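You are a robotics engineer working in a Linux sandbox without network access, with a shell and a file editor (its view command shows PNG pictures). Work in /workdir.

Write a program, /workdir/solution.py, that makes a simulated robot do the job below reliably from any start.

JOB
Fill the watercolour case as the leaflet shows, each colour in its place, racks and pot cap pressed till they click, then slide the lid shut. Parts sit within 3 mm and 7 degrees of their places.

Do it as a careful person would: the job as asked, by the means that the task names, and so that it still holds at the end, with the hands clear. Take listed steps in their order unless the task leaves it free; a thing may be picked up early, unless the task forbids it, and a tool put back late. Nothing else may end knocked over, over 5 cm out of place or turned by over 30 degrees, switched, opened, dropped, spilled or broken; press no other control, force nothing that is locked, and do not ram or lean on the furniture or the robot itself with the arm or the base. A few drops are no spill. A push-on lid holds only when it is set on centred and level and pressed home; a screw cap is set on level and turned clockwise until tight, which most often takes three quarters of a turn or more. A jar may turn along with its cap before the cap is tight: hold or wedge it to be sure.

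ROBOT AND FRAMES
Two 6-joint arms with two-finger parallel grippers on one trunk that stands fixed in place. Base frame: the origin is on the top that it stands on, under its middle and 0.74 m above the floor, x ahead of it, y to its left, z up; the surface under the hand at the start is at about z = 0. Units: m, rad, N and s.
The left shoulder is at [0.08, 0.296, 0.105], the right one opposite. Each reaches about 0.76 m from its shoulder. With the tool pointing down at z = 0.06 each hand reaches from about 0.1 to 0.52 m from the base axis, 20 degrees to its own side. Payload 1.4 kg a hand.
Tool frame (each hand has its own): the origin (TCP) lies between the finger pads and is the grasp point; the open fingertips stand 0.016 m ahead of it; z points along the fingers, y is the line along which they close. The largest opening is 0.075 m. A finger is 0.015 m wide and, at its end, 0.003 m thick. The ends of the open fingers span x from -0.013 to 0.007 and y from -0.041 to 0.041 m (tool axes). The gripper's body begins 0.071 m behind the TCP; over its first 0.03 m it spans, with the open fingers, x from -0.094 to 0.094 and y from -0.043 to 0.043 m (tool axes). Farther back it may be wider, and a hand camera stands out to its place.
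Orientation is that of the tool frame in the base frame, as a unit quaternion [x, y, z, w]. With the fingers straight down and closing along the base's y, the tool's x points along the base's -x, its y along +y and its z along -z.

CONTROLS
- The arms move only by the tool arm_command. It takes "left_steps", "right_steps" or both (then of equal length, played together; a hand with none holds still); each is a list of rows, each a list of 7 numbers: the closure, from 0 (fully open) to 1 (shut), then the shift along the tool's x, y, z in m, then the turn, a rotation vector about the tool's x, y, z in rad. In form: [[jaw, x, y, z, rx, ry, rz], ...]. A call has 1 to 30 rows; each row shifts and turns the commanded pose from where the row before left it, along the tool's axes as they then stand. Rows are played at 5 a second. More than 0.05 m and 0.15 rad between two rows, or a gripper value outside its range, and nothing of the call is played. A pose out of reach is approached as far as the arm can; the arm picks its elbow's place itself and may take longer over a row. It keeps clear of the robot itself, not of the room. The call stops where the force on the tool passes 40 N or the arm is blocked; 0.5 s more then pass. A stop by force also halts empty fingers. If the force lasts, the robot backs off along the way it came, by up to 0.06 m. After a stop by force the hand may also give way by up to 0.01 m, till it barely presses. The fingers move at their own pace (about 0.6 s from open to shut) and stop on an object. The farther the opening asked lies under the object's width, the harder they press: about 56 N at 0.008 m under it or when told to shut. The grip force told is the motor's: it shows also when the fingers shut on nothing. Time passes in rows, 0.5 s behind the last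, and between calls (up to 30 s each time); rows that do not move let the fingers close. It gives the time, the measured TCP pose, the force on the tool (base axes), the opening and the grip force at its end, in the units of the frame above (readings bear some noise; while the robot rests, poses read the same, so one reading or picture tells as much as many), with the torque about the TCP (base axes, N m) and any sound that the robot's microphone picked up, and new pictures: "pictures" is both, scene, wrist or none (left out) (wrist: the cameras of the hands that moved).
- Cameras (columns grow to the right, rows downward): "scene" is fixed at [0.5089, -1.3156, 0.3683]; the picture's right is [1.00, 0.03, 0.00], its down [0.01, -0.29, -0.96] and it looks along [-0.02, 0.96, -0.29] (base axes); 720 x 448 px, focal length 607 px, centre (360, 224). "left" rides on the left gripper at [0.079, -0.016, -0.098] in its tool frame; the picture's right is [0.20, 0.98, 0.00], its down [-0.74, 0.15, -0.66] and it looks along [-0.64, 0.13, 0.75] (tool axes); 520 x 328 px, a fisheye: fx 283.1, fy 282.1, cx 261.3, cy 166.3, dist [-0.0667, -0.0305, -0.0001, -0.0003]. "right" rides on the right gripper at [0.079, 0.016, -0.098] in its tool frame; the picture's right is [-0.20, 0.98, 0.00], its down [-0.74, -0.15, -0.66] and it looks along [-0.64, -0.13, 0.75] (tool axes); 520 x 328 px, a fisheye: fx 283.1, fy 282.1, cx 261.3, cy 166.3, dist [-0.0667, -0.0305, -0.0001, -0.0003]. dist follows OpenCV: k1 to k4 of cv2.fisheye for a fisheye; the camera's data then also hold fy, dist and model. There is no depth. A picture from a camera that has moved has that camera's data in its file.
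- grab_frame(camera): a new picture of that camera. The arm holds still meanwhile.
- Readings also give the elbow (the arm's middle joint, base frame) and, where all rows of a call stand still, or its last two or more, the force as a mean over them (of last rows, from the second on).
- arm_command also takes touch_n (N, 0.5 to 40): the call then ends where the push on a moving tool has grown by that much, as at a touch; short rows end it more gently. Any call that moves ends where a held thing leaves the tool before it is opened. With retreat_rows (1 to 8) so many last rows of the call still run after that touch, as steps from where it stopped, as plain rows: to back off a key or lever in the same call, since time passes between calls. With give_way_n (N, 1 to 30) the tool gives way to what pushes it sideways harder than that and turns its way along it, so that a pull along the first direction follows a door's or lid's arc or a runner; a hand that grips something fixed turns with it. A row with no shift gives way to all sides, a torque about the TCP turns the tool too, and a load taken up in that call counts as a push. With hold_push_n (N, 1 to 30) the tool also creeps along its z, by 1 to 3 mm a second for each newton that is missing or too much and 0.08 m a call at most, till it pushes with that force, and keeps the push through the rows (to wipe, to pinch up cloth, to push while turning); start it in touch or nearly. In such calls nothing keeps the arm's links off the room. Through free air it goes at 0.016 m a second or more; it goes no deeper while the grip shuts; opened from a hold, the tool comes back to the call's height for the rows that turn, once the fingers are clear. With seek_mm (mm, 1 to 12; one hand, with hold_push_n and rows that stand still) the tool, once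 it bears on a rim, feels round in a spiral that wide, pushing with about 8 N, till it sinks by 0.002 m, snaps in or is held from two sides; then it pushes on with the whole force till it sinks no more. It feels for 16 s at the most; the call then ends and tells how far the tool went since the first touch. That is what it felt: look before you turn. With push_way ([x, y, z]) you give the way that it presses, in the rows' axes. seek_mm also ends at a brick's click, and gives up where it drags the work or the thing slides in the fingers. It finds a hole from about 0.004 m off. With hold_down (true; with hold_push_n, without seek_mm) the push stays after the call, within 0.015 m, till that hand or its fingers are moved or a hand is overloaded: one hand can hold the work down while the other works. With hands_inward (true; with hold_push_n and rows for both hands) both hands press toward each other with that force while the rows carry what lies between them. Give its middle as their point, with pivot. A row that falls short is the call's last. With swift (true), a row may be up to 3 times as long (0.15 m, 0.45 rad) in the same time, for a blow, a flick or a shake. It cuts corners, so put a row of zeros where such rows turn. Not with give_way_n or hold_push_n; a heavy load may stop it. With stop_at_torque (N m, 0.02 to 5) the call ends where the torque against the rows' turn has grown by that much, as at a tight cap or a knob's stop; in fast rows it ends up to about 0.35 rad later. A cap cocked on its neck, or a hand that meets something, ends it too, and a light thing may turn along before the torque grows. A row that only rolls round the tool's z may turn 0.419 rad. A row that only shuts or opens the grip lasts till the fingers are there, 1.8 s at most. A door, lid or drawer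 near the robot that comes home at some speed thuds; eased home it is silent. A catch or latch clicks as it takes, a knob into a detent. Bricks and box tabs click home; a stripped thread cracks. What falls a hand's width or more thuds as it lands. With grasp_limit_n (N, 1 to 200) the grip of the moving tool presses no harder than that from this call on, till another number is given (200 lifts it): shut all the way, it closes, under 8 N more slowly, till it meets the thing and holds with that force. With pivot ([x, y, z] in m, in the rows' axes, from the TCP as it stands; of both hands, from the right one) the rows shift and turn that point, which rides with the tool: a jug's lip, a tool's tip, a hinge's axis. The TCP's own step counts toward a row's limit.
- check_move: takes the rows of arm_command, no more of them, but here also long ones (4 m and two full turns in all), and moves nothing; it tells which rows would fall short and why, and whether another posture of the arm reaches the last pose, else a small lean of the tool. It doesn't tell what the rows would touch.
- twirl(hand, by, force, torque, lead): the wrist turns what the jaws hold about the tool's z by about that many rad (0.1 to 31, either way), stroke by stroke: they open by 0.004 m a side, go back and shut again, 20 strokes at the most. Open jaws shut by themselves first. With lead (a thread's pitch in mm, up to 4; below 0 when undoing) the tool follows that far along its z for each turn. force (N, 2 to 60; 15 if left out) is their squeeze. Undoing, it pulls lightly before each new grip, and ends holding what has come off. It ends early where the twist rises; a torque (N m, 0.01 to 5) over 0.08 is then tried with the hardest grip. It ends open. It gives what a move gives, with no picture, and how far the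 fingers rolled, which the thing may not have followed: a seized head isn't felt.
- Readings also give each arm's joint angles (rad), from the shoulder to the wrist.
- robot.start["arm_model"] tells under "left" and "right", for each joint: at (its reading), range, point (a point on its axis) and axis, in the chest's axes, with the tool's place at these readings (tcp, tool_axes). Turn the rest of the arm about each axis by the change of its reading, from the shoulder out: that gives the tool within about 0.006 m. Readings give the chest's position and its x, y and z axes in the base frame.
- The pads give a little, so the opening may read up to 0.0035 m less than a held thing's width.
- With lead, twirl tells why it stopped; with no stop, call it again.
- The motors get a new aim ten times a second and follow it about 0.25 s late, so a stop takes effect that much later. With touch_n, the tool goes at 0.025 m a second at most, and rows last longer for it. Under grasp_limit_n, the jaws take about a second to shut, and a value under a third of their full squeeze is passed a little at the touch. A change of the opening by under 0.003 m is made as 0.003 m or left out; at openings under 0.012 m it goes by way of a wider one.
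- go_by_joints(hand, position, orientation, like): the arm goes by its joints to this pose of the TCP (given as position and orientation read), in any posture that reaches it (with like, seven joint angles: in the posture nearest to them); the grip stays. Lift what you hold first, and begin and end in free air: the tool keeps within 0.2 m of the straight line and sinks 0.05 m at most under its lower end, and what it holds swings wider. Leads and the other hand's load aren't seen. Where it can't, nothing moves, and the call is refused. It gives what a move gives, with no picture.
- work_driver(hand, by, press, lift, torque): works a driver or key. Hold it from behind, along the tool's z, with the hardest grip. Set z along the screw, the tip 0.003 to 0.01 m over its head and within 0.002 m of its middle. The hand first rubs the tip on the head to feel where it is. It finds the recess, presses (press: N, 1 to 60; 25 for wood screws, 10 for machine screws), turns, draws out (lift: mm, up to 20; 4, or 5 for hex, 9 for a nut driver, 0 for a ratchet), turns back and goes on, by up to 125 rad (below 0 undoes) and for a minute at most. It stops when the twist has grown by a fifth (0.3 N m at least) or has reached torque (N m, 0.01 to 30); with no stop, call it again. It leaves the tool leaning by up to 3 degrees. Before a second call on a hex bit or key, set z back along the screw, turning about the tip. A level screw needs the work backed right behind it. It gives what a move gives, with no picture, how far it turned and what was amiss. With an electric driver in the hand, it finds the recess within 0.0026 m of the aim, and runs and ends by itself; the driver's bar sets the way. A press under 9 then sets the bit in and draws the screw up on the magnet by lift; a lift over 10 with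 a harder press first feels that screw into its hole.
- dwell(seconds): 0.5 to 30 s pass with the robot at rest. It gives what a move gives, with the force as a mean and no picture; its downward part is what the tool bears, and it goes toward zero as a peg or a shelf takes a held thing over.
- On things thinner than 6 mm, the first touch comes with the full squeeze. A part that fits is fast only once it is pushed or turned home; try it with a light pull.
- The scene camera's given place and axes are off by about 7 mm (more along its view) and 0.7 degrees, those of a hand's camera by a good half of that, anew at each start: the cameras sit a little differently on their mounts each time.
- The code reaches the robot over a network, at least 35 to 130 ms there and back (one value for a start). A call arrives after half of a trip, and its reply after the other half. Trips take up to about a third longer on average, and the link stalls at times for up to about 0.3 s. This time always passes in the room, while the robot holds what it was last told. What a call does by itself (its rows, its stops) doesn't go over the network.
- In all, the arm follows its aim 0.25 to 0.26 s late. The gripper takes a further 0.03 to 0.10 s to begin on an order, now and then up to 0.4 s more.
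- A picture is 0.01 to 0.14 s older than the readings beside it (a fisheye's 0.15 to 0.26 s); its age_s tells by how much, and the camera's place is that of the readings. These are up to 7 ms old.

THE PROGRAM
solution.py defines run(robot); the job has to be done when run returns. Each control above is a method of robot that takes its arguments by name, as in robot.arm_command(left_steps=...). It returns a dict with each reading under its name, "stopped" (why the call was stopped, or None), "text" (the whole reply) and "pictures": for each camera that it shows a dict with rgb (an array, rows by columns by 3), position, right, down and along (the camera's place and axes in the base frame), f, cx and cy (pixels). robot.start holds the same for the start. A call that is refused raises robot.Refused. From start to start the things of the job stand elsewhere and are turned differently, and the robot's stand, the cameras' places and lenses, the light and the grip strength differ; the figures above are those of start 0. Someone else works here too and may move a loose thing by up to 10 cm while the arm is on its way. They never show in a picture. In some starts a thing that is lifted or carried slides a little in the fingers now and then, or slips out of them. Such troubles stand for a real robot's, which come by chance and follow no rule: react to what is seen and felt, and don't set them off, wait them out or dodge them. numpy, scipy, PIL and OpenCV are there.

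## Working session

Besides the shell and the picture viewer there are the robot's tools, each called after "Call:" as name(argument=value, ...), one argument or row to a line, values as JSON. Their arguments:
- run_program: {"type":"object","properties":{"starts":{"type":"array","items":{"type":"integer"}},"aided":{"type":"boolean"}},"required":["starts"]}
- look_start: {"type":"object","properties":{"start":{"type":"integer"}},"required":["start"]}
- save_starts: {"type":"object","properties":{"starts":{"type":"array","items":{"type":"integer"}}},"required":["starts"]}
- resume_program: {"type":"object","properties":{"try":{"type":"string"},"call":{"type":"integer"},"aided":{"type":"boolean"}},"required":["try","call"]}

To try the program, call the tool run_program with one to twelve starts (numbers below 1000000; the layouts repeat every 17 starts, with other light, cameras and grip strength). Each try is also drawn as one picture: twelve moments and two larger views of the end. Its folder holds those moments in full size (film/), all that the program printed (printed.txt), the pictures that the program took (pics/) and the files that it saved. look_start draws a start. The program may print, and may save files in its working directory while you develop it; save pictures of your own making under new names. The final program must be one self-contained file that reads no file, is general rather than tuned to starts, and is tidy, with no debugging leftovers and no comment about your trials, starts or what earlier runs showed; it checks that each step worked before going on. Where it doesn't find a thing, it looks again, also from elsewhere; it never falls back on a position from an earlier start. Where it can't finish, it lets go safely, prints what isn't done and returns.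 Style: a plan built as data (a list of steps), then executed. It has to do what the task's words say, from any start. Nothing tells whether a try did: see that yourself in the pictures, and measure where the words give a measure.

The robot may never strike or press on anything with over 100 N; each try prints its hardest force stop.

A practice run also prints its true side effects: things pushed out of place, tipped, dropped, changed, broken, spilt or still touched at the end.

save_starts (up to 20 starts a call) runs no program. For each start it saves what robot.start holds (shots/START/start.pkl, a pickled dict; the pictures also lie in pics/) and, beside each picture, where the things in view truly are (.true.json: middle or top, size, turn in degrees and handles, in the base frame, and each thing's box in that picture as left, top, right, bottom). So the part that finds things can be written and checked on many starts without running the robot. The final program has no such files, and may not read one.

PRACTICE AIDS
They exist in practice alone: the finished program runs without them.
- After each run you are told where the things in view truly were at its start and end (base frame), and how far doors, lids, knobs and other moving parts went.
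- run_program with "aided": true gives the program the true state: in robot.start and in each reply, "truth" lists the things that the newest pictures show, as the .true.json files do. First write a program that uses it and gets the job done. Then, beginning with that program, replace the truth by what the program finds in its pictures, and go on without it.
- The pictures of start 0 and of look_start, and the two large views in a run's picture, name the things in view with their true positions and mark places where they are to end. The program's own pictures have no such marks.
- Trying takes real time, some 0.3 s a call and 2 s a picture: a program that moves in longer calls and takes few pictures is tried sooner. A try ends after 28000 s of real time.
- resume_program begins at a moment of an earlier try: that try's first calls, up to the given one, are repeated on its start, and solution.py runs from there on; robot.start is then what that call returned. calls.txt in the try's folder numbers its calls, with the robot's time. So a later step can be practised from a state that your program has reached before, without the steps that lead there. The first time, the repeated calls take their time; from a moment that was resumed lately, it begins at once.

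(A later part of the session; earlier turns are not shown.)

```bash
cd /workdir && cat src/i_find.py src/j_grasps.py ex6.py build.sh dbg.py dbg2.py t18.py t19.py
```

```text
# ---------------------------------------------------------------- finding the parts

VIEW_NOISE = np.diag([0.001, 0.001, 0.0004, 0.004, 0.004, 0.01]) ** 2
PLAN_HEIGHTS = MM * np.array([11, 15.5, 22, 30])


def top_tone(view, kind, T):
    """The tone of the middle of a part's upper face, on the scale of the ground round it; None if hidden."""
    top = np.abs(T[2, :3]) > 0.7
    spots = np.c_[(*combinations(*([np.sign(T[2, k])] if top[k] else np.linspace(-0.55, 0.55, 5) for k in range(3))),)]
    middle = kind.middle - (0.02, 0, 0) * np.array(kind is BRUSH_KIND)
    face = view.project(apply(T, middle + spots * kind.half))
    ground = view.project(apply(T, middle) * (1, 1, 0) + ring(38, 0, ANY)[:, :3])
    face, ground = (sample(view.tone, pixels)[view.sees(pixels)] for pixels in (face, ground))
    return TABLE_TONE * np.median(face, 0) / np.median(ground.max(1)) if len(face) > 8 < len(ground) else None


def examine(kind, T, views, spread, reaches=(9, 6, 4, 2.5)):
    """A part as fitted near T in several views, scored by how well they bear it out."""
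    doubt, scores, weights, tones = np.diag(np.square(spread)), [], [], []
    for view in views:
        found = fit(view, kind.wire, T, doubt + VIEW_NOISE, reaches, paint_at(view, kind, T))
        share = found.count / len(kind.wire(apply(inv(T), view.eye), T[2, :3]))
        if share < 0.3:
            continue
        scores.append(found.score)
        weights.append(share ** 2 * (0.05 + worth(view, apply(T, kind.middle))))
        tones.append(top_tone(view, kind, found.T))
        if found.score > 0.3:
            T = nudge(T, doubt @ np.linalg.solve(doubt + VIEW_NOISE, between(T, found.T)))
            doubt = np.linalg.inv(np.linalg.inv(doubt) + np.linalg.solve(np.eye(6) + found.info @ VIEW_NOISE, found.info))
    tones = [tone for tone in tones if tone is not None]
    return Part(kind, T, np.dot(scores, weights) / (sum(weights) + 0.02), np.median(tones, 0) if tones else None)


def best_views(views, kind, T, count=3):
    corners = apply(T, np.vstack([kind.corners[:8], kind.middle]))
    worths = [worth(view, corners).mean() * view.sees(view.project(corners)).mean() ** 2 for view in views]
    return [views[k] for k in np.argsort(worths)[::-1][:count] if worths[k] > 0.15 * max(worths)]


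def resting_part(room, kind, T, views):
    """The part that lies at about the level pose T, flat or leaning on an edge."""
    guesses = [room.settled(kind, T, grow) for grow in (0.002, -0.002)]
    views, parts = best_views(views, kind, guesses[0]), []
    for guess in guesses[:1 + (norm(between(*guesses)[3:]) > 0.05)]:
        spread = (0.003, 0.003, 0.0003, 0.008, 0.008, min(0.1, 0.003 / kind.half.max()))
        if kind is LID_KIND or norm(between(T, guess)[3:]) > 0.03:
            spread = np.maximum(spread, (0, 0, 0.0015, 0.04, 0.04, 0))
        parts.append(examine(kind, guess, views, spread))
    return parts[-1] if parts[-1].score > parts[0].score + 0.04 else parts[0]


def merit(part):
    """A part's score, less for a wrong colour; this also names the paint of a pan."""
    if part.kind is LID_KIND:
        return part.score
    if part.tone is None:
        return part.score - 0.15
    tones = {None: TOP_TONES.get(part.kind.name)}
    if part.kind is PAN_KIND:
        tones = PAINTS if part.T[2, 2] > 0.7 else WHITE
    part.colour = min(tones, key=lambda name: unlike(part.tone, tones[name]))
    return part.score - 0.02 * max(0, unlike(part.tone, tones[part.colour]) - 4)


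def candidates(room, views, kind, rest, plan_at):
    """Level poses at which a part may lie one way up, the likeliest first."""
    if kind is BRUSH_KIND:
        def red(tone):
            return ramp(np.log(tone[..., 0] / tone[..., 1:].max(-1)), 0.12, 0.25) * ramp(tone[..., 1] / tone[..., 2], 1.12, 1.06)
        return [T @ rot_z(end) @ shift(-MM * (BRUSH_BUTT + BRUSH_NECK) / 2) @ rest
                for T, length, width in blobs(views, red, room.bench, 0.016, 0.002, 1) if length > 0.04 > 2 * width for end in HALF_TURN]
    wire = kind.wire(apply(inv(rest), 9 * UP), rest[2, :3])
    wire = np.c_[apply(rest, wire[:, :3]), wire[:, 3:6] @ rest[:3, :3].T]
    plan = plan_at(PLAN_HEIGHTS[np.abs(PLAN_HEIGHTS - np.median(wire[:, 2]) - MM * kind.propped).argmin()])
    standing = abs(rest[2, 2]) > 0.9
    return [level(T) @ rot_z(end) @ rest for T in plan.peaks(wire, 0 if kind.round and standing else np.pi)
            for end in HALF_TURN[:2 - standing]]


def hide(views, hulls):
    for view in views:
        view.blocked = view.blocked | view.cover(hulls, 1)


def find_parts(room, views, points):
    """Add to the room's parts those missing ones that the views show among the points."""
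    plan_at = cache(lambda height: Mosaic(views, room.ground, points[:, :2].min(0), points[:, :2].max(0), height))

    def vacant(part):
        return not any(part.overlaps(other) or part.colour and part.colour == other.colour
                       for other in room.parts if other.kind is not LID_KIND)

    for kind in KINDS:
        def missing():
            return kind.count - sum(part.kind is kind for part in room.parts)

        found = []
        for rest in kind.rests if missing() else ():
            places = [T for T in candidates(room, views, kind, rest, plan_at) if vacant(Part(kind, T))]
            found += [resting_part(room, kind, T, views) for T in places[:2 * missing() + 8]]
            for part in sorted(found, key=merit, reverse=True):
                least = 0.62 if part.T[2, 2] < 0.7 else 0.5 if rest is kind.rests[-1] else 0.57
                if missing() and merit(part) > least and vacant(part):
                    room.parts.append(part)
            if not missing():
                break


# ---------------------------------------------------------------- choosing grasps

PAD = np.array([0.00075, 0, 0.0125])    # the point of the pads that takes a part, in the tool frame
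HOVER, SPARE = 0.045, 0.014


@dataclass(eq=False)
class Grasp:
    T: np.ndarray       # the tool in the part's frame
    width: float
    cost: float
    final: bool         # whether the part can be fitted with it


def swung(centre, lever, width, degrees, turn=np.eye(4), most=30):
    """Grasps that close along the y axis of turn and are swung about it from straight down; sizes in mm."""
    poses = turn @ rot_y(np.multiply(degrees, DEG)) @ DOWN
    poses[:, :3, 3] = MM * (centre - poses[:, :3, 2] * lever)
    return [Grasp(T @ pose(-PAD), MM * width, 0.0, abs(angle) <= most) for T, angle in zip(poses, degrees)]


ROUND_ABOUT, FROM_ABOVE = np.arange(-180, 180, 7.5), np.arange(-52.5, 53, 7.5)
GRASPS = {
    "pan": swung((0, 0, 7), (5, 9, 3), 30, ROUND_ABOUT) + swung((0, 0, 7), (5, 9, 3), 20, ROUND_ABOUT, rot_z(np.pi / 2), -1),
    "rack": swung((0, 0, 5), (0, 0, 2.5), 37, FROM_ABOVE),
    "well": swung((0, 0, 8.5), (0, 0, 2.5), 32, ROUND_ABOUT),
    "pot": swung((0, 0, 12), (0, 0, 4), 38, ROUND_ABOUT),
    "cap": swung((0, 0, 5), (0, 0, 1.5), 41, FROM_ABOVE),
    "brush": [grasp for end in HALF_TURN for grasp in swung((0, 0, 0), (0, 0, 0), 9, FROM_ABOVE, rot_z(end))],
    "lid": swung((0, 0, 12), (0, 0, 1), 14, FROM_ABOVE),
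}


def hover(T, height=HOVER):
    """The pose that a tool pose is approached from."""
    return pose(height * unit(UP - T[..., :3, 2])) @ T


def grasp_costs(room, arm, part, T, boxes, spare):
    """For each grasp of a part at T, how awkward it is (infinite: impossible) and which of its equal poses is best."""
    grasps = GRASPS[part.kind.name]
    widths = np.array([grasp.width for grasp in grasps])[:, None]
    tools = (T @ part.kind.symmetry) @ np.array([grasp.T for grasp in grasps])[:, None]
    q = inverse(arm.root, np.array([tools, hover(tools, HOVER / 3), hover(tools)]))
    slack = arm.slack(q).min(0)
    tilt = np.arccos(np.clip(-tools[..., 2, 2], -1, 1))
    costs = np.full(slack.shape, np.inf)
    for width in np.unique(widths):
        chosen = (slack > 0.02) & (tilt < 65 * DEG) & (widths == width)
        if chosen.any():
            gaps = room.clearance(arm, q[:, chosen], width + spare, None, boxes)
            gaps = np.minimum(gaps[0] + 0.002, gaps[1:].min(0))
            costs[chosen] = np.where(gaps > 0.002, ramp(gaps, 0.006, 0.002), np.inf)
    costs += (tilt / (45 * DEG)) ** 2 + 0.6 * ramp(slack, 0.25, 0.02) + np.array([grasp.cost for grasp in grasps])[:, None]
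    costs += 0.03 * np.nan_to_num(np.abs(q[0, ..., 5]) + 3 * np.abs(q[0, ..., 4]))
    return costs.min(1), costs.argmin(1)


def free_spots(room, part, arms):
    """A few places on even ground, clear of other things, that the arms reach with ease."""
    points = bench_points(room) * (1, 1, 0)
    points = points[apply(inv(room.bench), points)[:, 0] > -0.5]
    points[:, 2] = room.ground(points)
    size = norm(part.kind.half[:2])
    rim = points[:, None] + ring(size / MM + 12, 0, ANY, count=16)[:, :3]
    balls = np.c_[points + 0.03 * UP, np.full(len(points), 0.001)][:, None]
    gaps = [room.high_gap(balls) - 0.03] + [norm(points[:, :2] - arm.root[:2]) - 0.1 for arm in room.arms]
    gaps += [box_distance(apply(inv(T), points)[:, :2], MM * np.array(low[:2]), MM * np.array(high[:2])) - 0.0005 * high[2]
             for T, low, high in room.boxes([part]) if high[2] != BOARD_HEIGHT]
    cramped = 3 * ramp(np.min(gaps, 0) - size, 0.04, 0.005) + 3 * (np.ptp(room.ground(rim), axis=1) > 0)
    reaches = [np.abs(norm(points[:, :2] - arm.root[:2]) - 0.33) for arm in arms]
    spots = []
    for reach in reaches * 2 + [np.max(reaches, 0)] * 2:
        costs = cramped + 8 * reach + norm(points - part.middle) + sum(2 * ramp(norm(points - spot), 0.15, 0.05) for spot in spots)
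        if cramped[costs.argmin()] < 3:
            spots.append(points[costs.argmin()])
    return spots


@dataclass
class Move:
    arm: Arm
    grasp: Grasp
    start: np.ndarray       # of the part's equal poses at either end, those that the grasp goes with
    end: np.ndarray
    last: bool              # whether it ends in the seat


def first_move(room, arms, part, seat, beneath=()):
    """The first of the easiest moves, with regrasps where needed, that take a part to a seat (None: upright anywhere)."""
    kind, grasps = part.kind, GRASPS[part.kind.name]

    def options(T, skip=(), spare=SPARE):
        boxes = room.boxes([part, *skip])
        return [T, *map(np.array, zip(*(grasp_costs(room, arm, part, T, boxes, spare) for arm in arms)))]

    def price(a, b):
        return 1.5 + (a[1] + b[1]).min()

    here, goals = options(part.T), []
    if seat is not None:
        goals = [options(seat, beneath, 0.006)]
        goals[0][1] = 2 * goals[0][1] + np.array([0 if grasp.final else np.inf for grasp in grasps])
    ways = [(price(here, goal), goal) for goal in goals]
    if np.isfinite(here[1]).any() and min([cost for cost, _ in ways], default=np.inf) > 3.5:
        yaws = [0] if kind.round else np.arange(0, (2 if kind is BRUSH_KIND else 1) * np.pi, np.pi / 4)
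        places = [pose(spot) @ rot_z(yaw) for spot in free_spots(room, part, arms) for yaw in yaws]
        stands = [options(place @ kind.rests[0]) for place in places]
        onward = [min((price(stand, goal) for goal in goals), default=0) for stand in stands]
        ways += [(price(here, stand) + cost, stand) for stand, cost in zip(stands, onward)]
        if not any(np.isfinite(cost) for cost, _ in ways):
            sides = [options(place @ rot_z(end) @ rest) for place in places for end in HALF_TURN for rest in kind.rests[1:2]]
            ways += [(price(here, side) + min(price(side, stand) + cost for stand, cost in zip(stands, onward)), side)
                     for side in stands + sides]
    cost, there = min(ways, key=lambda way: way[0], default=(np.inf, None))
    if not np.isfinite(cost):
        return None
    best = np.unravel_index((here[1] + there[1]).argmin(), here[1].shape)
    start, end = (T @ kind.symmetry[which[best]] for T, _, which in (here, there))
    move = Move(arms[best[0]], grasps[best[1]], start, end, any(there is goal for goal in goals))
    move.cost = cost
    return move


import pickle
def run(robot):
    log = []
    grab = robot.grab_frame
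    try:
        arms = [Arm(robot, 'left'), Arm(robot, 'right')]
        v = View(robot.start['pictures']['scene']); v.balance(grey_gain(v.rgb, ~v.blocked))
        v.blocked |= v.cover_balls(np.vstack([a.balls() for a in arms] + [MAST_BALLS]))
        bench = find_bench(v); room = Room(arms, bench); points = bench_points(room)
        class Spy:
            def __getattr__(s, n): return getattr(robot, n)
            def grab_frame(s, camera):
                rep = robot.grab_frame(camera=camera); arm = [a for a in arms if a.name == camera][0]
                log.append(dict(arm=camera, motor=arm.motor, way=arm.way, gap=arm.gap, aim=arm.aim, pic=rep['pictures'][camera], truth=rep.get('truth'), motors={a.name: a.motor for a in arms}))
                return rep
        for a in arms: a.robot = Spy()
        away = lambda a: norm(a.root[:2] - apply(bench, (-0.25, 0, 0))[:2])
        main, second = sorted(arms, key=away)
        for a in arms: a.sync()
        room.park(second)
        scan(room, main, points, 5, (0, .075, .03))
        n = len(log)
        if away(second) < 0.6:
            room.park(main)
            scan(room, second, points[norm(points[:, :2] - second.root[:2]) < np.maximum(0.35, np.minimum(away(second) + .05, norm(points[:, :2] - main.root[:2]) + .15))], 14, (0, .075, .03))
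        print(main.name, n, len(log) - n, round(away(main), 2), round(away(second), 2))
    finally:
        pickle.dump(dict(log=log, start=robot.start, bench=bench), open('survey.pkl', 'wb'))
#!/bin/bash
# build.sh [extra files]: lib.py = all of src; solution.py = src + extras
cd /workdir; cat src/*.py > lib.py; cat src/*.py "$@" > solution.py
from lib import *
import pickle,glob,sys,time
np.set_printoptions(precision=4,suppress=True,linewidth=170)
def canvas(v,sc=1,gam=0.7): return cv2.resize((255*(v.rgb[:,:,::-1]/255.)**gam).astype(np.uint8),None,fx=sc,fy=sc,interpolation=cv2.INTER_CUBIC if sc>=1 else cv2.INTER_AREA)
def overlay(im,v,wire_of,T,sc=1,col=(0,255,0)):
    w=wire_of(apply(inv(T),v.eye),T[2,:3]);P=apply(T,w[:,:3])
    for u,r in np.round((v.project(P)+.5)*sc-.5).astype(int):
        if 0<=u<im.shape[1]-1 and 0<=r<im.shape[0]-1: im[r:r+(2 if sc>=2 else 1),u:u+(2 if sc>=2 else 1)]=col
    return im
def sheet(ims,cols,out='pics/a.png'):
    h=max(i.shape[0] for i in ims);w=max(i.shape[1] for i in ims)
    ims=[cv2.copyMakeBorder(i,0,h-i.shape[0],0,w-i.shape[1],0) for i in ims]
    while len(ims)%cols: ims.append(ims[0]*0)
    cv2.imwrite(out,np.vstack([np.hstack(ims[i:i+cols]) for i in range(0,len(ims),cols)]))
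def fmt(T): return '(%.1f %.1f %.1f y%.1f t%.1f)'%(*(T[:3,3]*1000),yaw_of(T)/DEG,tilt_of(T)/DEG)

class Stub:
    def __init__(s,start): s.start=start
def dataset(path):
    D=pickle.load(open(path if '/' in str(path) else f'runs/009_start{path}/survey.pkl','rb'))
    arms={n:Arm(Stub(D['start']),n) for n in('left','right')};views=[];truth={}
    for e in D['log']:
        v=View(e['pic']);a=arms[e['arm']];v.arm,v.motor,v.way,v.gap=a,e['motor'],e['way'],e['gap'];a.locate(v)
        v.blocked=v.off_lens|v.cover([apply(v.tool,h) for h in finger_hulls(v.gap)],4);views.append(v)
        for t in e['truth'] or []: truth[(t['name'],*np.round(t['centre'],2))]=t
    for t in D['start'].get('truth',[]): truth[(t['name'],*np.round(t['centre'],2))]=t
    for a in arms.values():
        vs=[v for v in views if v.arm is a]
        if vs:
            g=grey_gain(np.vstack([v.rgb for v in vs]),np.vstack([~v.blocked for v in vs]))
            for v in vs: v.balance(g)
    return D,arms,views,list(truth.values())
def bundle(groups,make,P,names,reaches=(5,3,3,2,2,2),prior=3.,start=2):
    """groups: dicts T0,T,spread,items=[(view,blocked,paint,extra)] sharing one pose. make(P,extra)->wire_of. Refines P[names] (mm)."""
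    P=dict(P);n_=len(names)
    for it,reach in enumerate(reaches):
        H=np.eye(n_)/prior**2;g=np.zeros(n_);sq=[];sc=[];keep=[]
        for G in groups:
            T=G.setdefault('T',G['T0']);spread=G['spread']
            A=np.diag(1/np.square(spread)) if np.ndim(spread)==1 else np.linalg.inv(spread)
            a=-A@between(G['T0'],T);B=np.zeros((6,n_))
            for v,blocked,paint,extra in G['items']:
                e=apply(inv(T),v.eye);w=make(P,extra)(e,T[2,:3]);pts=apply(T,w[:,:3]);px=v.project(pts)
                bl=v.blocked if blocked is None else blocked
                sl=np.stack([v.project(pts+1e-5*k)-px for k in np.eye(3)],2)/1e-5
                t=unit(np.einsum('nij,nj->ni',sl,w[:,3:6]@T[:3,:3].T));n=t[:,::-1]*(1,-1);ac=np.einsum('ni,nij->nj',n,sl)
                J=np.c_[ac,np.cross(pts-T[:3,3],ac)];K=[]
                for nm in names:
                    w2=make({**P,nm:P[nm]+1e-4},extra)(e,T[2,:3])
                    K.append((ac*(apply(T,w2[:,:3])-pts)).sum(1)/1e-4 if len(w2)==len(w) else 0*J[:,0])
                K=np.array(K).T;sees=v.sees(px,bl)
                if sees.sum()<4: continue
                o,s=edge_strength(v,px,n,w[:,6],reach+1,bl,paint);s=s*np.exp(-.5*(o/(reach/2.))**2);b=s.argmax(1);r=np.arange(len(b));W=s[r,b]*sees/.5**2;o=o[r,b]
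                A=A+J.T@(J*W[:,None]);B+=J.T@(K*W[:,None]);a+=J.T@(W*o);H+=K.T@(K*W[:,None]);g+=K.T@(W*o);sq.append((W@o**2,W.sum()));sc.append(W.sum()*.25/sees.sum())
            H-=B.T@np.linalg.solve(A,B);g-=B.T@np.linalg.solve(A,a);keep.append((G,A,B,a))
        d=np.linalg.solve(H,g)*(it>=start)
        for nm,x in zip(names,d): P[nm]+=x
        for G,A,B,a in keep: G['T']=nudge(G['T'],np.linalg.solve(A,a-B@d))
    print('rms px %.2f score %.2f n %d'%(np.sqrt(np.sum(sq,0)[0]/np.sum(sq,0)[1]),np.mean(sc),len(sc)),' '.join('%s=%.2f(%.2f)'%(n,P[n],s) for n,s in zip(names,np.sqrt(np.diag(np.linalg.inv(H))))))
    return P
from dbg import *
import os
PATH={s:f'runs/{"009" if s in (0,3,8,9,10,13) else "010"}_start{s}/survey.pkl' for s in range(17)}
def load(s):
    D=pickle.load(open(PATH.get(s,s),'rb'));arms=[Arm(Stub(D['start']),n) for n in('left','right')];A={a.name:a for a in arms}
    room=Room(arms,D['bench']);views=[];truth=[]
    def add(ts):
        for t in ts or []:
            if not any(u['name']==t['name'] and norm(np.array(u['centre'])-t['centre'])<.004 for u in truth): truth.append(t)
    add(D['start'].get('truth'))
    for e in D['log']:
        a=A[e['arm']];o=[b for b in arms if b is not a][0]
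        a.motor,a.way,a.gap=e['motor'],e['way'],e['gap'];o.motor=e['other'] if 'other' in e else e['motors'][o.name]
        a.robot.grab_frame=lambda camera:{'pictures':{camera:e['pic']}}
        views.append(room.look(a));add(e['truth'])
    for a in arms: a.robot=None
    return D,room,views,truth
from t15 import *
for s in map(int,sys.argv[1:]):
    room,views,truth,C=get(s);t=time.time()
    hide(views,[apply(room.case.T,MM*box_corners(*upright(CASE_LENGTH,CASE_WIDTH,CASE_HEIGHT))),apply(room.leaflet,MM*leaflet_corners())])
    find_parts(room,views,bench_points(room));txt=''
    for p in room.parts:
        near=min(truth,key=lambda t:norm(t[1]-p.middle)+.03*(t[0]!=p.kind.name));d=norm(near[1]-p.middle)
        if d>.012 and p.kind.name not in('rack','cap') or d<.012 and abs(near[2]-tilt_of(p.T)/DEG)>4 and p.kind is not BRUSH_KIND or merit(p)<.58: txt+=' [%s %s m%.2f d%d t%d/%d]'%(p.kind.name,p.colour,merit(p),d*1000,tilt_of(p.T)/DEG,near[2])
    print(s,len(room.parts),'%.0fs'%(time.time()-t),'brush',[fmt(inv(room.boards[1].T)@p.T) for p in room.parts if p.kind is BRUSH_KIND],txt)
    pickle.dump((room.bench,room.leaflet,[b.T for b in room.boards],room.case.T,[(p.kind.name,p.T,p.colour) for p in room.parts],[a.errors for a in room.arms]),open(f'room{s}.pkl','wb'))
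from dbg2 import *
KN={k.name:k for k in KINDS}
def getroom(s):
    bench,leaf,boards,case,parts,errs=pickle.load(open(f'room{s}.pkl','rb'));st=pickle.load(open(f'shots/{s}/start.pkl','rb'))
    arms=[Arm(Stub(st),n) for n in('left','right')];room=Room(arms,bench);room.leaflet,room.leaflet_doubt=leaf,(.005,.005)
    room.boards=[Landmark(b,None,None) for b in boards];room.case=Landmark(case,None,None);room.parts=[Part(KN[k],T,colour=c) for k,T,c in parts]
    for a,e in zip(arms,errs): a.errors=e;a.motor=PARKED+(a.motor[0],0,0,0,0,0)
    return room,[a for a in arms if a.errors.any()]
ROW=list(PAINTS)
def seats(room):
    out=[];ps=lambda n:[p for p in room.parts if p.kind.name==n]
    out+=[(p,shift(*(MM*np.array((*r,11))))) for p,r in zip(ps('rack'),RACK_SEATS)]
    un=[c for c in ROW if not any(p.colour==c for p in room.parts)]
    for p in ps('pan'): p.colour=p.colour or un.pop()
    out+=[([p for p in ps('pan') if p.colour==c][0],shift(*(MM*np.array((-41.7+24*(i%5-2),26 if i<5 else -26,13))))) for i,c in enumerate(ROW)]
    out+=[(p,shift(*(MM*np.array((*r,15.4))))) for p,r in zip(ps('well'),WELL_SEATS)]
    out+=[(ps('pot')[0],shift(.083,.0278,.0154)),(ps('cap')[0],shift(.083,.0278,.032)),(ps('brush')[0],shift(-.038,0,.027)),(ps('lid')[0],shift(.004,0,.042))]
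    return out
if __name__=='__main__':
  for s in map(int,sys.argv[1:]):
    room,arms=getroom(s);txt='';t0=time.time()
    for p,seat in seats(room):
        T=room.case.T@seat;chain='';r=min(norm(p.middle[:2]-a.root[:2]) for a in arms)
        for k in range(4):
            m=first_move(room,arms,p,T,[q for q in room.parts if q.seat is not None and q.kind.name in('rack','pot')])
            if m is None: chain+='X';break
            tl=[np.arccos(-(P@m.grasp.T)[2,2])/DEG for P in(m.start,m.end)]
            chain+=m.arm.name[0]+'%d>%d'%tuple(np.round(tl))+('' if m.last else '(%.1f)'%m.cost);p.T=m.end
            if m.last: break
        p.T,p.seat=T,seat
        if chain[1:]!='0>0' and (len(chain)>7 or 'X' in chain): txt+=' %s@%.2f:%s'%(p.colour or p.kind.name,r,chain)
    print(s,'%.0fs'%(time.time()-t0),txt)
```

View /workdir/start0/pics/000_scene.png

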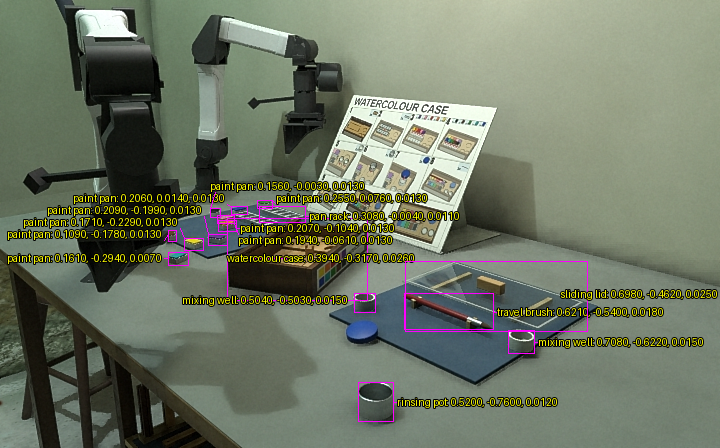

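```bash
cd /workdir && cat fake.py t10.py t15.py; ls runs; ls runs/010_start11; cat runs/010_start11/calls.txt | head -20
```

```text
# kinematic stand-in for the robot, to check plans offline
import pickle,numpy as np
import solution as S
class Fake:
    class Refused(Exception): pass
    def __init__(s,n):
        s.start=pickle.load(open(f'shots/{n}/start.pkl','rb'));s.r=dict(s.start);s.T={};s.calls=0;s.rows=0
        for h in('left','right'): s.T[h]=S.pose(s.r[h+'_position'],S.Rotation.from_quat(s.r[h+'_orientation']).as_matrix())
    def set(s,h):
        sd=1 if h=='left' else -1;q=S.inverse(np.array([.06,.3*sd,.105]),s.T[h])
        s.r=dict(s.r);s.r[h+'_joint angles']=[-sd*q[0],q[1],0,q[2],q[3],sd*q[4]+np.pi/2,sd*q[5]];s.r[h+'_position']=s.T[h][:3,3];s.calls+=1;return s.r
    def go_by_joints(s,hand,position,orientation): s.T[hand]=S.pose(position,S.Rotation.from_quat(orientation).as_matrix());return s.set(hand)
    def arm_command(s,**k):
        for h in('left','right'):
            if h+'_steps' in k:
                for r in k[h+'_steps']:
                    assert 0<=r[0]<=1 and S.norm(r[1:4])<.05 and S.norm(r[4:])<.15
                    s.T[h]=s.T[h]@S.pose(r[1:4])@S.rot(r[4:]);s.rows+=1
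                return s.set(h)
    def grab_frame(s,camera): return s.start
if __name__=='__main__':
    import sys
    for n in map(int,sys.argv[1:]):
        f=Fake(n);print('--',n);S.run(f);print(f.calls,f.rows)
from dbg2 import *
import lib
for s in map(int,sys.argv[1:]):
    D,room,views,truth=load(s);t=time.time()
    v=View(D['start']['pictures']['scene']);v.balance(grey_gain(v.rgb,~v.blocked));v.blocked|=v.cover_balls(np.vstack([Arm(Stub(D['start']),n).balls() for n in('left','right')]+[MAST_BALLS]))
    room.bench=b0=find_bench(v);t1=time.time()-t
    f0=lib.best_place;sc=[]
    def spy(f): 
        def g(*a): r=f(*a);sc.append(int(r[1]));return r
        return g
    lib.best_place=spy(f0)
    C=calibrate(room,views);lib.best_place=f0
    tc=[t for t in truth if t['name']=='watercolour case'];Tc=flat(*tc[0]['centre'][:2],tc[0]['yaw']*DEG)
    a=views[0].arm;d=room.case.T[:2,3]-Tc[:2,3];u=unit(Tc[:2,3]-a.root[:2]);k=len(C.doubt)-3;cv=C.covariance[k:k+2,k:k+2];w=np.array([-u[1],u[0]])
    print(s,'%.1f'%(time.time()-t),'case rad %.1f(%.1f) tan %.1f(%.1f) yaw %.1f'%(d@u*1e3,np.sqrt(u@cv@u)*1e3,d@w*1e3,np.sqrt(w@cv@w)*1e3,yaw_of(inv(Tc)@room.case.T)/DEG),'bench',fmt(b0),fmt(inv(b0)@room.leaflet),sc[-1],'n',len(C.misfits),'bad',sum(m>30 for m in C.misfits.values()))
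    for v in views: v._tone=None
    pickle.dump((room,views,truth,C),open(f'cal{s}.pkl','wb'))
from dbg2 import *
NAMES={'paint pan':'pan','pan rack':'rack','mixing well':'well','rinsing pot':'pot','pot cap':'cap','travel brush':'brush','sliding lid':'lid'}
def get(s):
    room,views,truth,C=pickle.load(open(f'cal{s}.pkl','rb'))
    tc=[t for t in truth if t['name']=='watercolour case'][0];A=room.case.T@inv(flat(*tc['centre'][:2],tc['yaw']*DEG))
    return room,views,[(NAMES[t['name']],apply(A,t['centre']),t['tilt']) for t in truth if t['name'] in NAMES],C
if __name__=='__main__':
  for s in map(int,sys.argv[1:]):
    room,views,truth,C=get(s);t=time.time()
    for v in views: v.blocked|=v.cover([apply(room.case.T,MM*box_corners(*upright(CASE_LENGTH,CASE_WIDTH,CASE_HEIGHT))),apply(room.leaflet,MM*leaflet_corners())],2)
    P=bench_points(room);out=[]
    for sc,kind,T in candidates(room,views,P[:,:2].min(0),P[:,:2].max(0),KINDS,{}):
        p=resting_part(room,kind,T,views)
        near=min(truth,key=lambda t:norm(t[1]-p.middle)+.03*(t[0]!=kind.name))
        out.append(dict(s=s,kind=kind.name,peak=sc,score=p.score,T=p.T,mid=p.middle,paint=p.paint,near=near[0],d=norm(near[1]-p.middle),tilt=near[2],up=T[2,2]))
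    pickle.dump(out,open(f'cand{s}.pkl','wb'));print(s,len(out),round(time.time()-t,1),len(truth))
002_start13
003_start13
004_start13
005_start13
006_start13
007_start13
008_start0
008_start8
009_start0
009_start1
009_start10
009_start13
009_start2
009_start3
009_start7
009_start8
009_start9
010_start1
010_start11
010_start12
010_start14
010_start15
010_start16
010_start2
010_start4
010_start5
010_start6
010_start7
calls.txt
film
film.png
pics
printed.txt
solution.py
survey.pkl
1 1.5 s go_by_joints
2 2.4 s go_by_joints
3 4.6 s arm_command
4 7.2 s arm_command
5 7.4 s grab_frame
6 9.2 s arm_command
7 9.4 s grab_frame
8 12.9 s arm_command
9 13.1 s grab_frame
10 16.3 s arm_command
11 16.5 s grab_frame
12 18.6 s arm_command
13 18.7 s grab_frame
14 22.8 s arm_command
15 23.0 s grab_frame
16 29.7 s arm_command
17 30.5 s arm_command
18 30.7 s grab_frame
19 34.9 s arm_command
20 35.1 s grab_frame
```

```bash
cd /workdir && mkdir -p old && mv an4*.py an4.pkl c1.* c2.* cam.py cand*.pkl ex[1-5].py fit.py lf.py mont.py t[1-689].py t1[1-467].py t_*.py old/ 2>/dev/null; python3 - <<'E'
import pickle
s=pickle.load(open('shots/9/start.pkl','rb'))
print([k for k in s])
print(s['text'][:1500])
E
cat runs/007_start13/printed.txt | head -30; python3 t10.py 9 11
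```

```text
['stopped', 'text', 'clock', 'left_position', 'left_orientation', 'left_contact_force', 'left_moment', 'left_finger_gap', 'left_grip_force', 'left_joint angles', 'left_elbow', 'right_position', 'right_orientation', 'right_contact_force', 'right_moment', 'right_finger_gap', 'right_grip_force', 'right_joint angles', 'right_elbow', 'chest position', 'chest axes', 'pictures', 'arm_model']
clock: 0.0
left_position: [0.1855, 0.6265, 0.0996]
left_orientation: [-0.01, 1.0, -0.005, -0.007]
left_contact_force: [-0.8, 0.2, 0.9]
left_moment: [0.02, 0.04, -0.04]
left_finger_gap: 0.0749
left_grip_force: 0.0
left_joint angles: [-1.089, 0.389, 0.0, 1.461, 1.307, 1.578, -1.07]
left_elbow: [0.116, 0.4071, 0.349]
right_position: [0.3975, -0.294, 0.1219]
right_orientation: [0.004, 1.0, 0.006, -0.01]
right_contact_force: [-0.6, -0.3, 0.3]
right_moment: [0.01, -0.01, 0.01]
right_finger_gap: 0.0749
right_grip_force: 0.1
right_joint angles: [0.009, 0.45, 0.0, 1.288, 1.424, 1.557, 0.017]
right_elbow: [0.1951, -0.2989, 0.3429]
chest position: [0.0002, 0.0, 0.105]
chest axes: [[1.0, 0.0, 0.0], [0.0, 1.0, 0.0], [0.0, 0.0, 1.0]]
9 5.5 case rad -16.4(0.6) tan 10.4(1.0) yaw 2.9 bench (525.0 260.0 0.0 y1.0 t0.0) (4.1 -5.0 0.0 y1.5 t0.0) 313 n 48 bad 0
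11 6.1 case rad -25.2(0.5) tan -4.2(1.1) yaw 0.4 bench (530.0 235.0 0.0 y0.0 t0.0) (-5.9 -3.0 0.0 y0.5 t0.0) 315 n 51 bad 0
```

```bash
cd /workdir && ls shots/9/pics shots/11/pics; python3 lst.py 9; ls runs/009_start9/film; cat mp.py
```

```text
shots/11/pics:
000_left.json
000_left.png
000_left.true.json
000_right.json
000_right.png
000_right.true.json
000_scene.json
000_scene.png
000_scene.true.json

shots/9/pics:
000_left.json
000_left.png
000_left.true.json
000_right.json
000_right.png
000_right.true.json
000_scene.json
000_scene.png
000_scene.true.json
--- 9
mixing well (117 -51 9 y151)(254 -13 15 y78); paint pan (132 432 7 y-85)(197 564 12 y-104 t21)(203 408 13 y91)(204 655 13 y-19)(272 468 13 y-49)(349 553 13 y13)(376 617 13 y-70)(407 492 13 y-74)(453 657 13 y-177)(508 417 13 y-50); rinsing pot (131 -177 12 y52); sliding lid (433 -31 25 y89); travel brush (307 -71 18 y-90 t11); watercolour case (352 247 26 y31)
00_0s.png
01_7s.png
02_14s.png
03_20s.png
04_27s.png
05_34s.png
06_34s.png
07_39s.png
08_48s.png
09_56s.png
10_62s.png
11_65s.png
import sys,cv2,numpy as np,glob
# mp.py out scale cols files...
out,sc,cols=sys.argv[1],float(sys.argv[2]),int(sys.argv[3])
ims=[]
for f in sys.argv[4:]:
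    im=cv2.imread(f); im=cv2.resize(im,None,fx=sc,fy=sc,interpolation=cv2.INTER_CUBIC if sc>1 else cv2.INTER_AREA)
    cv2.putText(im,f.split('/')[-1][:-4],(4,14),0,0.45,(0,255,255),1)
    ims.append(im)
h=max(i.shape[0] for i in ims);w=max(i.shape[1] for i in ims)
ims=[cv2.copyMakeBorder(i,0,h-i.shape[0],0,w-i.shape[1],0) for i in ims]
while len(ims)%cols: ims.append(ims[0]*0)
cv2.imwrite(out,np.vstack([np.hstack(ims[i:i+cols]) for i in range(0,len(ims),cols)]))
```

```bash
cd /workdir
cat > src/k_worker.py <<'E'


# ---------------------------------------------------------------- handling

GRIP_FORCES = {"pan": 30, "rack": 40, "well": 20, "pot": 20, "cap": 20, "brush": 25, "lid": 56}
IN_HAND_DOUBT = np.diag([0.003, 0.0005, 0.002, 0.02, 0.1, 0.02]) ** 2


class Worker:
    def __init__(self, robot):
        self.robot, self.arms = robot, [Arm(robot, "left"), Arm(robot, "right")]
        self.room, self.hands, self.busy = None, [], None

    def survey(self):
        view = View(self.robot.start["pictures"]["scene"])
        view.balance(grey_gain(view.rgb, ~view.blocked))
        view.blocked |= view.cover_balls(np.vstack([arm.balls() for arm in self.arms] + [MAST_BALLS]))
        bench = find_bench(view)
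        room = self.room = Room(self.arms, bench)
        points = bench_points(room)

        def away(arm):
            return norm(arm.root[:2] - apply(bench, (-0.25, 0, 0))[:2])

        main, second = sorted(self.arms, key=away)
        for arm in self.arms:
            arm.sync()
        self.hands, self.busy = [main], second
        self.use(main)
        views = scan(room, main, points, 5, (0, FULL_GAP, 0.03))
        if away(second) < 0.6:
            self.hands.append(second)
            self.use(second)
            own, others = (norm(points[:, :2] - arm.root[:2]) for arm in (second, main))
            views += scan(room, second, points[own < np.clip(others + 0.15, 0.35, away(second) + 0.05)], 14, (0, FULL_GAP, 0.03))
        calibrate(room, views)
        hide(views, [apply(room.case.T, MM * box_corners(*upright(CASE_LENGTH, CASE_WIDTH, CASE_HEIGHT))),
                     apply(room.leaflet, MM * leaflet_corners())])
        find_parts(room, views, points)

    def use(self, arm):
        if self.busy is not arm:
            self.room.park(self.busy)
            self.busy = arm

    def go(self, arm, tool, **options):
        self.room.travel(arm, inverse(arm.root, tool), still=2, **options)

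    def take(self, part, move):
        arm, grasp, room = move.arm, move.grasp, self.room
        self.use(arm)
        arm.opening = grasp.width + SPARE
        self.go(arm, hover(move.start @ grasp.T))
        view = room.look(arm)
        seen = examine(part.kind, move.start, [view], (0.004, 0.004, 0.0015, 0.02, 0.02, 0.05), (14, 9, 6, 4, 2.5))
        note("take", part.kind.name, part.colour, "score %.2f" % seen.score, between(move.start, seen.T))
        if seen.score < 0.4:
            raise Trouble(f"the {part.kind.name} is not where it was")
        part.T = seen.T
        tool = part.T @ grasp.T
        arm.glide(tool, still=2)
        note("at grasp", between(tool, arm.tool))
        view = room.look(arm)
        seen = examine(part.kind, part.T, [view], (0.002, 0.002, 0.0015, 0.02, 0.02, 0.03), (6, 4, 2.5))
        note("again score %.2f" % seen.score, between(part.T, seen.T))
        part.T = seen.T
        arm.grip(0, grasp_limit_n=GRIP_FORCES[part.kind.name])
        note("gap %.1f" % (arm.gap / MM), arm.reply[arm.name + "_grip_force"])
        arm.held, arm.hold = part, inv(arm.tool) @ part.T
        arm.glide(hover(arm.tool), pace=0.02)

    def spot_held(self, arm, view):
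        kind, T, turn = arm.held.kind, view.tool @ arm.hold, both_parts(view.tool)
        found = fit(view, kind.wire, T, turn @ IN_HAND_DOUBT @ turn.T, (12, 8, 5, 3, 2), paint_at(view, kind, T))
        note("held score %.2f n %d" % (found.score, found.count), between(arm.hold, inv(view.tool) @ found.T))
        arm.hold = inv(view.tool) @ found.T
        arm.held.T = found.T

    def spot_case(self, view):
        room = self.room
        blocked = view.blocked | view.cover([apply(part.T, part.kind.corners) for part in room.parts])
        found = fit(view, case_wire, room.case.T, (0.004, 0.004, 0.003, 0.015, 0.015, 0.03), (14, 8, 5, 3, 2), blocked=blocked)
        note("case score %.2f n %d" % (found.score, found.count), between(room.case.T, found.T))
        return found.T
E
cat > dev.py <<'E'


# ================================================================ development harness
import pickle, io, glob as _glob, traceback, time as _time
np.set_printoptions(precision=1, suppress=True, linewidth=200)
QUIET = False
class Spy:
    def __init__(s, robot, count=0):
        s.robot, s.count, s.log, s.start, s.Refused, s.views = robot, count, [], robot.start, robot.Refused, []
    def __getattr__(s, name):
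        def call(**k):
            s.count += 1
            r = getattr(s.robot, name)(**k)
            s.log.append((s.count, name, {a: b for a, b in k.items() if 'steps' not in a}, {a: b for a, b in r.items() if a != 'pictures'}))
            extra = [l for l in r['text'].split('\n') if not l.startswith(('left_', 'right_', 'chest', 'clock'))]
            if name != 'grab_frame' and extra: note('  >>', ' | '.join(extra)[:300])
            return r
        return call
SPY = None
LINES = []
def note(*items):
    def show(x):
        if isinstance(x, np.ndarray) and x.shape == (6,): return '[%.1f %.1f %.1f | %.1f %.1f %.1f]' % (*(x[:3] / MM), *(x[3:] / DEG))
        return str(x)
    line = ' '.join([str(SPY.count if SPY else '')] + [show(x) for x in items])
    LINES.append(line)
    if not QUIET: print(line)
def _shared():
    out = {n: v for n, v in globals().items() if isinstance(v, (type, Kind, type(note))) and getattr(v, '__module__', None) == note.__module__}
    out['SPY'] = SPY
    return out
def dump(obj, path):
    names = {id(v): n for n, v in _shared().items() if v is not None}
    class P(pickle.Pickler):
        def persistent_id(s, o): return names.get(id(o))
    with open(path, 'wb') as f: P(f).dump(obj)
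def undump(path):
    class U(pickle.Unpickler):
        def persistent_load(s, n): return globals()[n]
    with open(path, 'rb') as f: return U(f).load()
def checkpoint(w, name):
    dump((SPY.count, w), f'ck_{name}.pkl'); note('CHECKPOINT', name)
_look = Room.look
def _spied_look(room, arm):
    v = _look(room, arm)
    if SPY is not None and room.case is not None:
        SPY.views.append(dict(call=SPY.count, rgb=v.rgb, T=v.T, tool=v.tool, gap=v.gap, arm=arm.name, blocked=np.packbits(v.blocked), gain=v.gain, focal=v.focal, centre=v.centre, dist=v.dist,
                              case=room.case.T, parts=[(p.kind.name, p.T, p.colour) for p in room.parts], hold=arm.hold, held=arm.held and arm.held.kind.name))
    return v
Room.look = _spied_look
def run(robot):
    global SPY
    SPY = Spy(robot)
    try:
        if RESUME:
            SPY.count, w = undump(_glob.glob('/workdir/runs/%s*/ck_%s.pkl' % RESUME)[0])
        else:
            w = Worker(SPY)
        experiment(w)
    except Exception:
        traceback.print_exc(limit=-4); print(traceback.format_exc(limit=-4)[-900:])
    finally:
        pickle.dump(dict(log=SPY.log, views=SPY.views), open('log.pkl', 'wb')); open('notes.txt', 'w').write('\n'.join(LINES) + '\n')
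def pick(w, name, colour=None, k=0):
    return [p for p in w.room.parts if p.kind.name == name and (colour is None or p.colour == colour)][k]
E
cat > x1.py <<'E'
RESUME = None
def experiment(w):
    w.survey(); room = w.room
    note([(p.kind.name, p.colour) for p in room.parts])
    w.use(w.hands[0])
    checkpoint(w, 'survey')
    part = pick(w, 'rack'); seat = shift(*(MM * np.array((*RACK_SEATS[0], 11))))
    move = first_move(room, w.hands, part, room.case.T @ seat); arm = move.arm
    note(arm.name, move.last)
    w.take(part, move)
    w.spot_held(arm, room.look(arm))
    w.go(arm, hover(move.end @ move.grasp.T))
    view = room.look(arm); w.spot_held(arm, view); case = w.spot_case(view)
    w.end = inv(room.case.T) @ move.end; w.part = part
    checkpoint(w, 'rack')
E
python3 - <<'E'
import re
s=open('src/g_room.py').read()
s=s.replace('''        whole = np.concatenate([hand[..., ::2, :], hand[..., -1:, :], fore, upper[..., 3:, :]], -2)
''','''        whole = np.concatenate([hand[..., ::2, :], hand[..., -1:, :], fore, upper[..., 3:, :]], -2)
        other = self.other(arm)
        other = other.outline(np.r_[other.q[0], PARKED[1:]] if planning else other.q)
''').replace('ball_gap(whole, self.other(arm).outline())','ball_gap(whole, other)').replace('load=None, boxes=None):','load=None, boxes=None, planning=False):')
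open('src/g_room.py','w').write(s)
s=open('src/d_arm.py').read()
s=s.replace('''    def outline(self):
        """Fewer and larger balls round the arm."""
        upper, fore, tool = arm_balls(self.root, self.q)''','''    def outline(self, q):
        """Fewer and larger balls round the arm at some angles."""
        upper, fore, tool = arm_balls(self.root, q)''')
open('src/d_arm.py','w').write(s)
s=open('src/j_grasps.py').read()
s=s.replace('width + spare, None, boxes)','width + spare, None, boxes, planning=True)')
open('src/j_grasps.py','w').write(s)
E
./build.sh dev.py x1.py; python3 -c "import solution"
```

```text
(no output)
```

Call:
run_program(
  starts=[9],
)

```text
start 9: the program ran to its end; ended at 105 s after 60 calls; force stops 0; side effects: paints rack0 is still touched; picture: runs/011_start9/film.png
truly, at the start (base frame, m): watercolour case middle [0.352, 0.247, 0.026], turned 31.0 degrees; paint pan middle [0.197, 0.564, 0.012], turned -104.0 degrees; paint pan middle [0.349, 0.553, 0.013], turned 13.0 degrees; paint pan middle [0.203, 0.408, 0.013], turned 91.0 degrees; paint pan middle [0.376, 0.617, 0.013], turned -70.0 degrees; paint pan middle [0.272, 0.468, 0.013], turned -49.0 degrees; paint pan middle [0.508, 0.417, 0.013], turned -50.0 degrees; paint pan middle [0.204, 0.655, 0.013], turned -19.0 degrees; paint pan middle [0.453, 0.657, 0.013], turned -177.0 degrees; paint pan middle [0.132, 0.432, 0.007], turned -85.0 degrees; paint pan middle [0.407, 0.492, 0.013], turned -74.0 degrees; mixing well middle [0.254, -0.013, 0.015], turned 78.0 degrees; mixing well middle [0.117, -0.051, 0.009], turned 151.0 degrees; rinsing pot middle [0.131, -0.177, 0.012], turned 52.0 degrees; travel brush middle [0.307, -0.071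, 0.018], turned -90.0 degrees; sliding lid middle [0.433, -0.031, 0.025], turned 89.0 degrees
truly, at the end (base frame, m): watercolour case middle [0.352, 0.247, 0.026], turned 31.0 degrees; paint pan middle [0.197, 0.564, 0.012], turned -104.0 degrees; paint pan middle [0.349, 0.553, 0.013], turned 13.0 degrees; paint pan middle [0.203, 0.408, 0.013], turned 91.0 degrees; paint pan middle [0.376, 0.617, 0.013], turned -70.0 degrees; paint pan middle [0.272, 0.468, 0.013], turned -49.0 degrees; paint pan middle [0.508, 0.417, 0.013], turned -50.0 degrees; paint pan middle [0.204, 0.655, 0.013], turned -19.0 degrees; paint pan middle [0.453, 0.657, 0.013], turned -177.0 degrees; paint pan middle [0.132, 0.432, 0.007], turned -85.0 degrees; paint pan middle [0.407, 0.492, 0.013], turned -74.0 degrees; mixing well middle [0.254, -0.013, 0.015], turned 78.0 degrees; mixing well middle [0.117, -0.051, 0.009], turned 151.0 degrees; rinsing pot middle [0.131, -0.177, 0.012], turned 52.0 degrees; travel brush middle [0.307, -0.071, 0.018], turned -90.0 degrees; sliding lid middle [0.433, -0.031, 0.025], turned 89.0 degrees
14   >> left joints allow a turn about the tool's z of: [0.524, -3.665]
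16   >> left joints allow a turn about the tool's z of: [0.524, -0.175]
18   >> left joints allow a turn about the tool's z of: [2.094, -2.094]
20   >> left joints allow a turn about the tool's z of: [2.094, -2.094]
22   >> left joints allow a turn about the tool's z of: [0.524, -0.524]
24   >> left joints allow a turn about the tool's z of: [3.665, -0.524]
26   >> left joints allow a turn about the tool's z of: [2.094, -2.094]
28   >> left joints allow a turn about the tool's z of: [2.094, -2.094]
30   >> left joints allow a turn about the tool's z of: [0.524, -0.524]
32   >> left joints allow a turn about the tool's z of: [0.524, -3.665]
34   >> left joints allow a turn about the tool's z of: [1.92, -0.524]
36   >> left joints allow a turn about the tool's z of: [3.84, -0.524]
38   >> left joints allow a turn about the tool's z of: [3.665, -0.524]
40   >> left joints allow a turn about the tool's z of: [2.443, -2.443]
41   >> right joints allow a turn about the tool's z of: [3.84, -0.524]
43   >> right joints allow a turn about the tool's z of: [3.665, -0.524]
45   >> right joints allow a turn about the tool's z of: [3.665, -0.524]
47   >> right joints allow a turn about the tool's z of: [3.665, -0.524]
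49   >> right joints allow a turn about the tool's z of: [2.094, -2.094]
50 [('lid', None), ('rack', None), ('rack', None), ('brush', None), ('cap', None), ('well', None), ('well', None), ('pot', None), ('pan', 'brown'), ('pan', 'red'), ('pan', 'yellow'), ('pan', 'pink'), ('pan', 'black'), ('pan', 'orange'), ('pan', 'teal'), ('pan', 'purple'), ('pan', 'green'), ('pan', 'blue')]
51   >> right joints allow a turn about the tool's z of: [2.269, -2.269]
51 CHECKPOINT survey
51 left True
52   >> left joints allow a turn about the tool's z of: [2.443, -1.571]
53 take rack None score 0.85 [-1.9 1.9 1.6 | 0.3 0.4 0.3]
54   >> left joints allow a turn about the tool's z of: [2.443, -1.745]
54 at grasp [-0.4 -0.2 1.9 | -0.1 0.2 -0.3]
55 again score 0.75 [1.5 -1.6 -0.5 | 0.1 -0.1 -0.2]
56   >> left joints allow a turn about the tool's z of: [2.443, -1.745]
56 gap 36.2 35.2
57   >> left joints allow a turn about the tool's z of: [2.443, -1.745]
58 held score 0.84 n 196 [0.4 2.3 -0.1 | 0.3 0.1 0.2]
59   >> left joints allow a turn about the tool's z of: [3.142, -1.222]
60 held score 0.79 n 196 [0.0 0.2 -0.0 | -0.2 0.1 -0.1]
60 case score 0.84 n 331 [-1.7 0.5 1.1 | 0.4 0.5 -0.1]
60 CHECKPOINT rack
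```

```bash
cd /workdir && sed -i "s/('left_', 'right_', 'chest', 'clock')/('left', 'right', 'chest', 'clock')/" dev.py && cat > vw.py <<'E'
# vw.py RUN [-s scale] [-c cols] [-z half] [-n] calls... : logged views with overlays -> pics/a.png
from dbg import *
KN={k.name:k for k in KINDS}
def rundir(r): return r if '/' in str(r) else sorted(glob.glob('/workdir/runs/%s*'%r))[0]
def views_of(r):
    L=pickle.load(open(rundir(r)+'/log.pkl','rb'));out={}
    for e in L['views']:
        v=View(dict(rgb=e['rgb'],f=e['focal'][0],fy=e['focal'][1],cx=e['centre'][0],cy=e['centre'][1],dist=e['dist'],position=e['T'][:3,3],right=e['T'][:3,0],down=e['T'][:3,1],along=e['T'][:3,2]))
        v.balance(e['gain']);v.blocked=np.unpackbits(e['blocked'])[:v.blocked.size].reshape(v.blocked.shape)>0;v.tool,v.gap,v.e=e['tool'],e['gap'],e;out[e['call']]=v
    return out,L['log']
def crop(im,v,p,half,sc):
    u,r=(v.project(p)*sc).astype(int);h=int(half*sc);u=np.clip(u,h,im.shape[1]-h);r=np.clip(r,min(h,im.shape[0]//2),im.shape[0]-min(h,im.shape[0]//2))
    return im[max(r-h,0):r+h,u-h:u+h]
if __name__=='__main__':
    import argparse
    ap=argparse.ArgumentParser();ap.add_argument('run');ap.add_argument('calls',nargs='*',type=int);ap.add_argument('-s',type=float,default=1);ap.add_argument('-c',type=int,default=2);ap.add_argument('-z',type=int,default=0);ap.add_argument('-n',action='store_true')
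    a=ap.parse_intermixed_args();V,_=views_of(a.run);print(list(V));ims=[]
    for c in a.calls or V:
        v=V[c];im=canvas(v,a.s,.8)
        if not a.n:
            for k,T,col in v.e['parts']:
                if k!=v.e['held'] or norm(T[:3,3]-(v.tool@v.e['hold'])[:3,3])>.2: overlay(im,v,KN[k].wire,T,a.s)
            if v.e['held']: overlay(im,v,KN[v.e['held']].wire,v.tool@v.e['hold'],a.s,(255,0,255))
            overlay(im,v,case_wire,v.e['case'],a.s,(0,255,255))
        if a.z: im=crop(im,v,apply(v.tool,(0,0,.016)),a.z,a.s).copy()
        cv2.putText(im,str(c),(4,16),0,.55,(0,255,255),2);ims.append(im)
    sheet(ims,a.c)
E
python3 vw.py 011 -s 1.4
```

```text
[53, 55, 58, 60]
```

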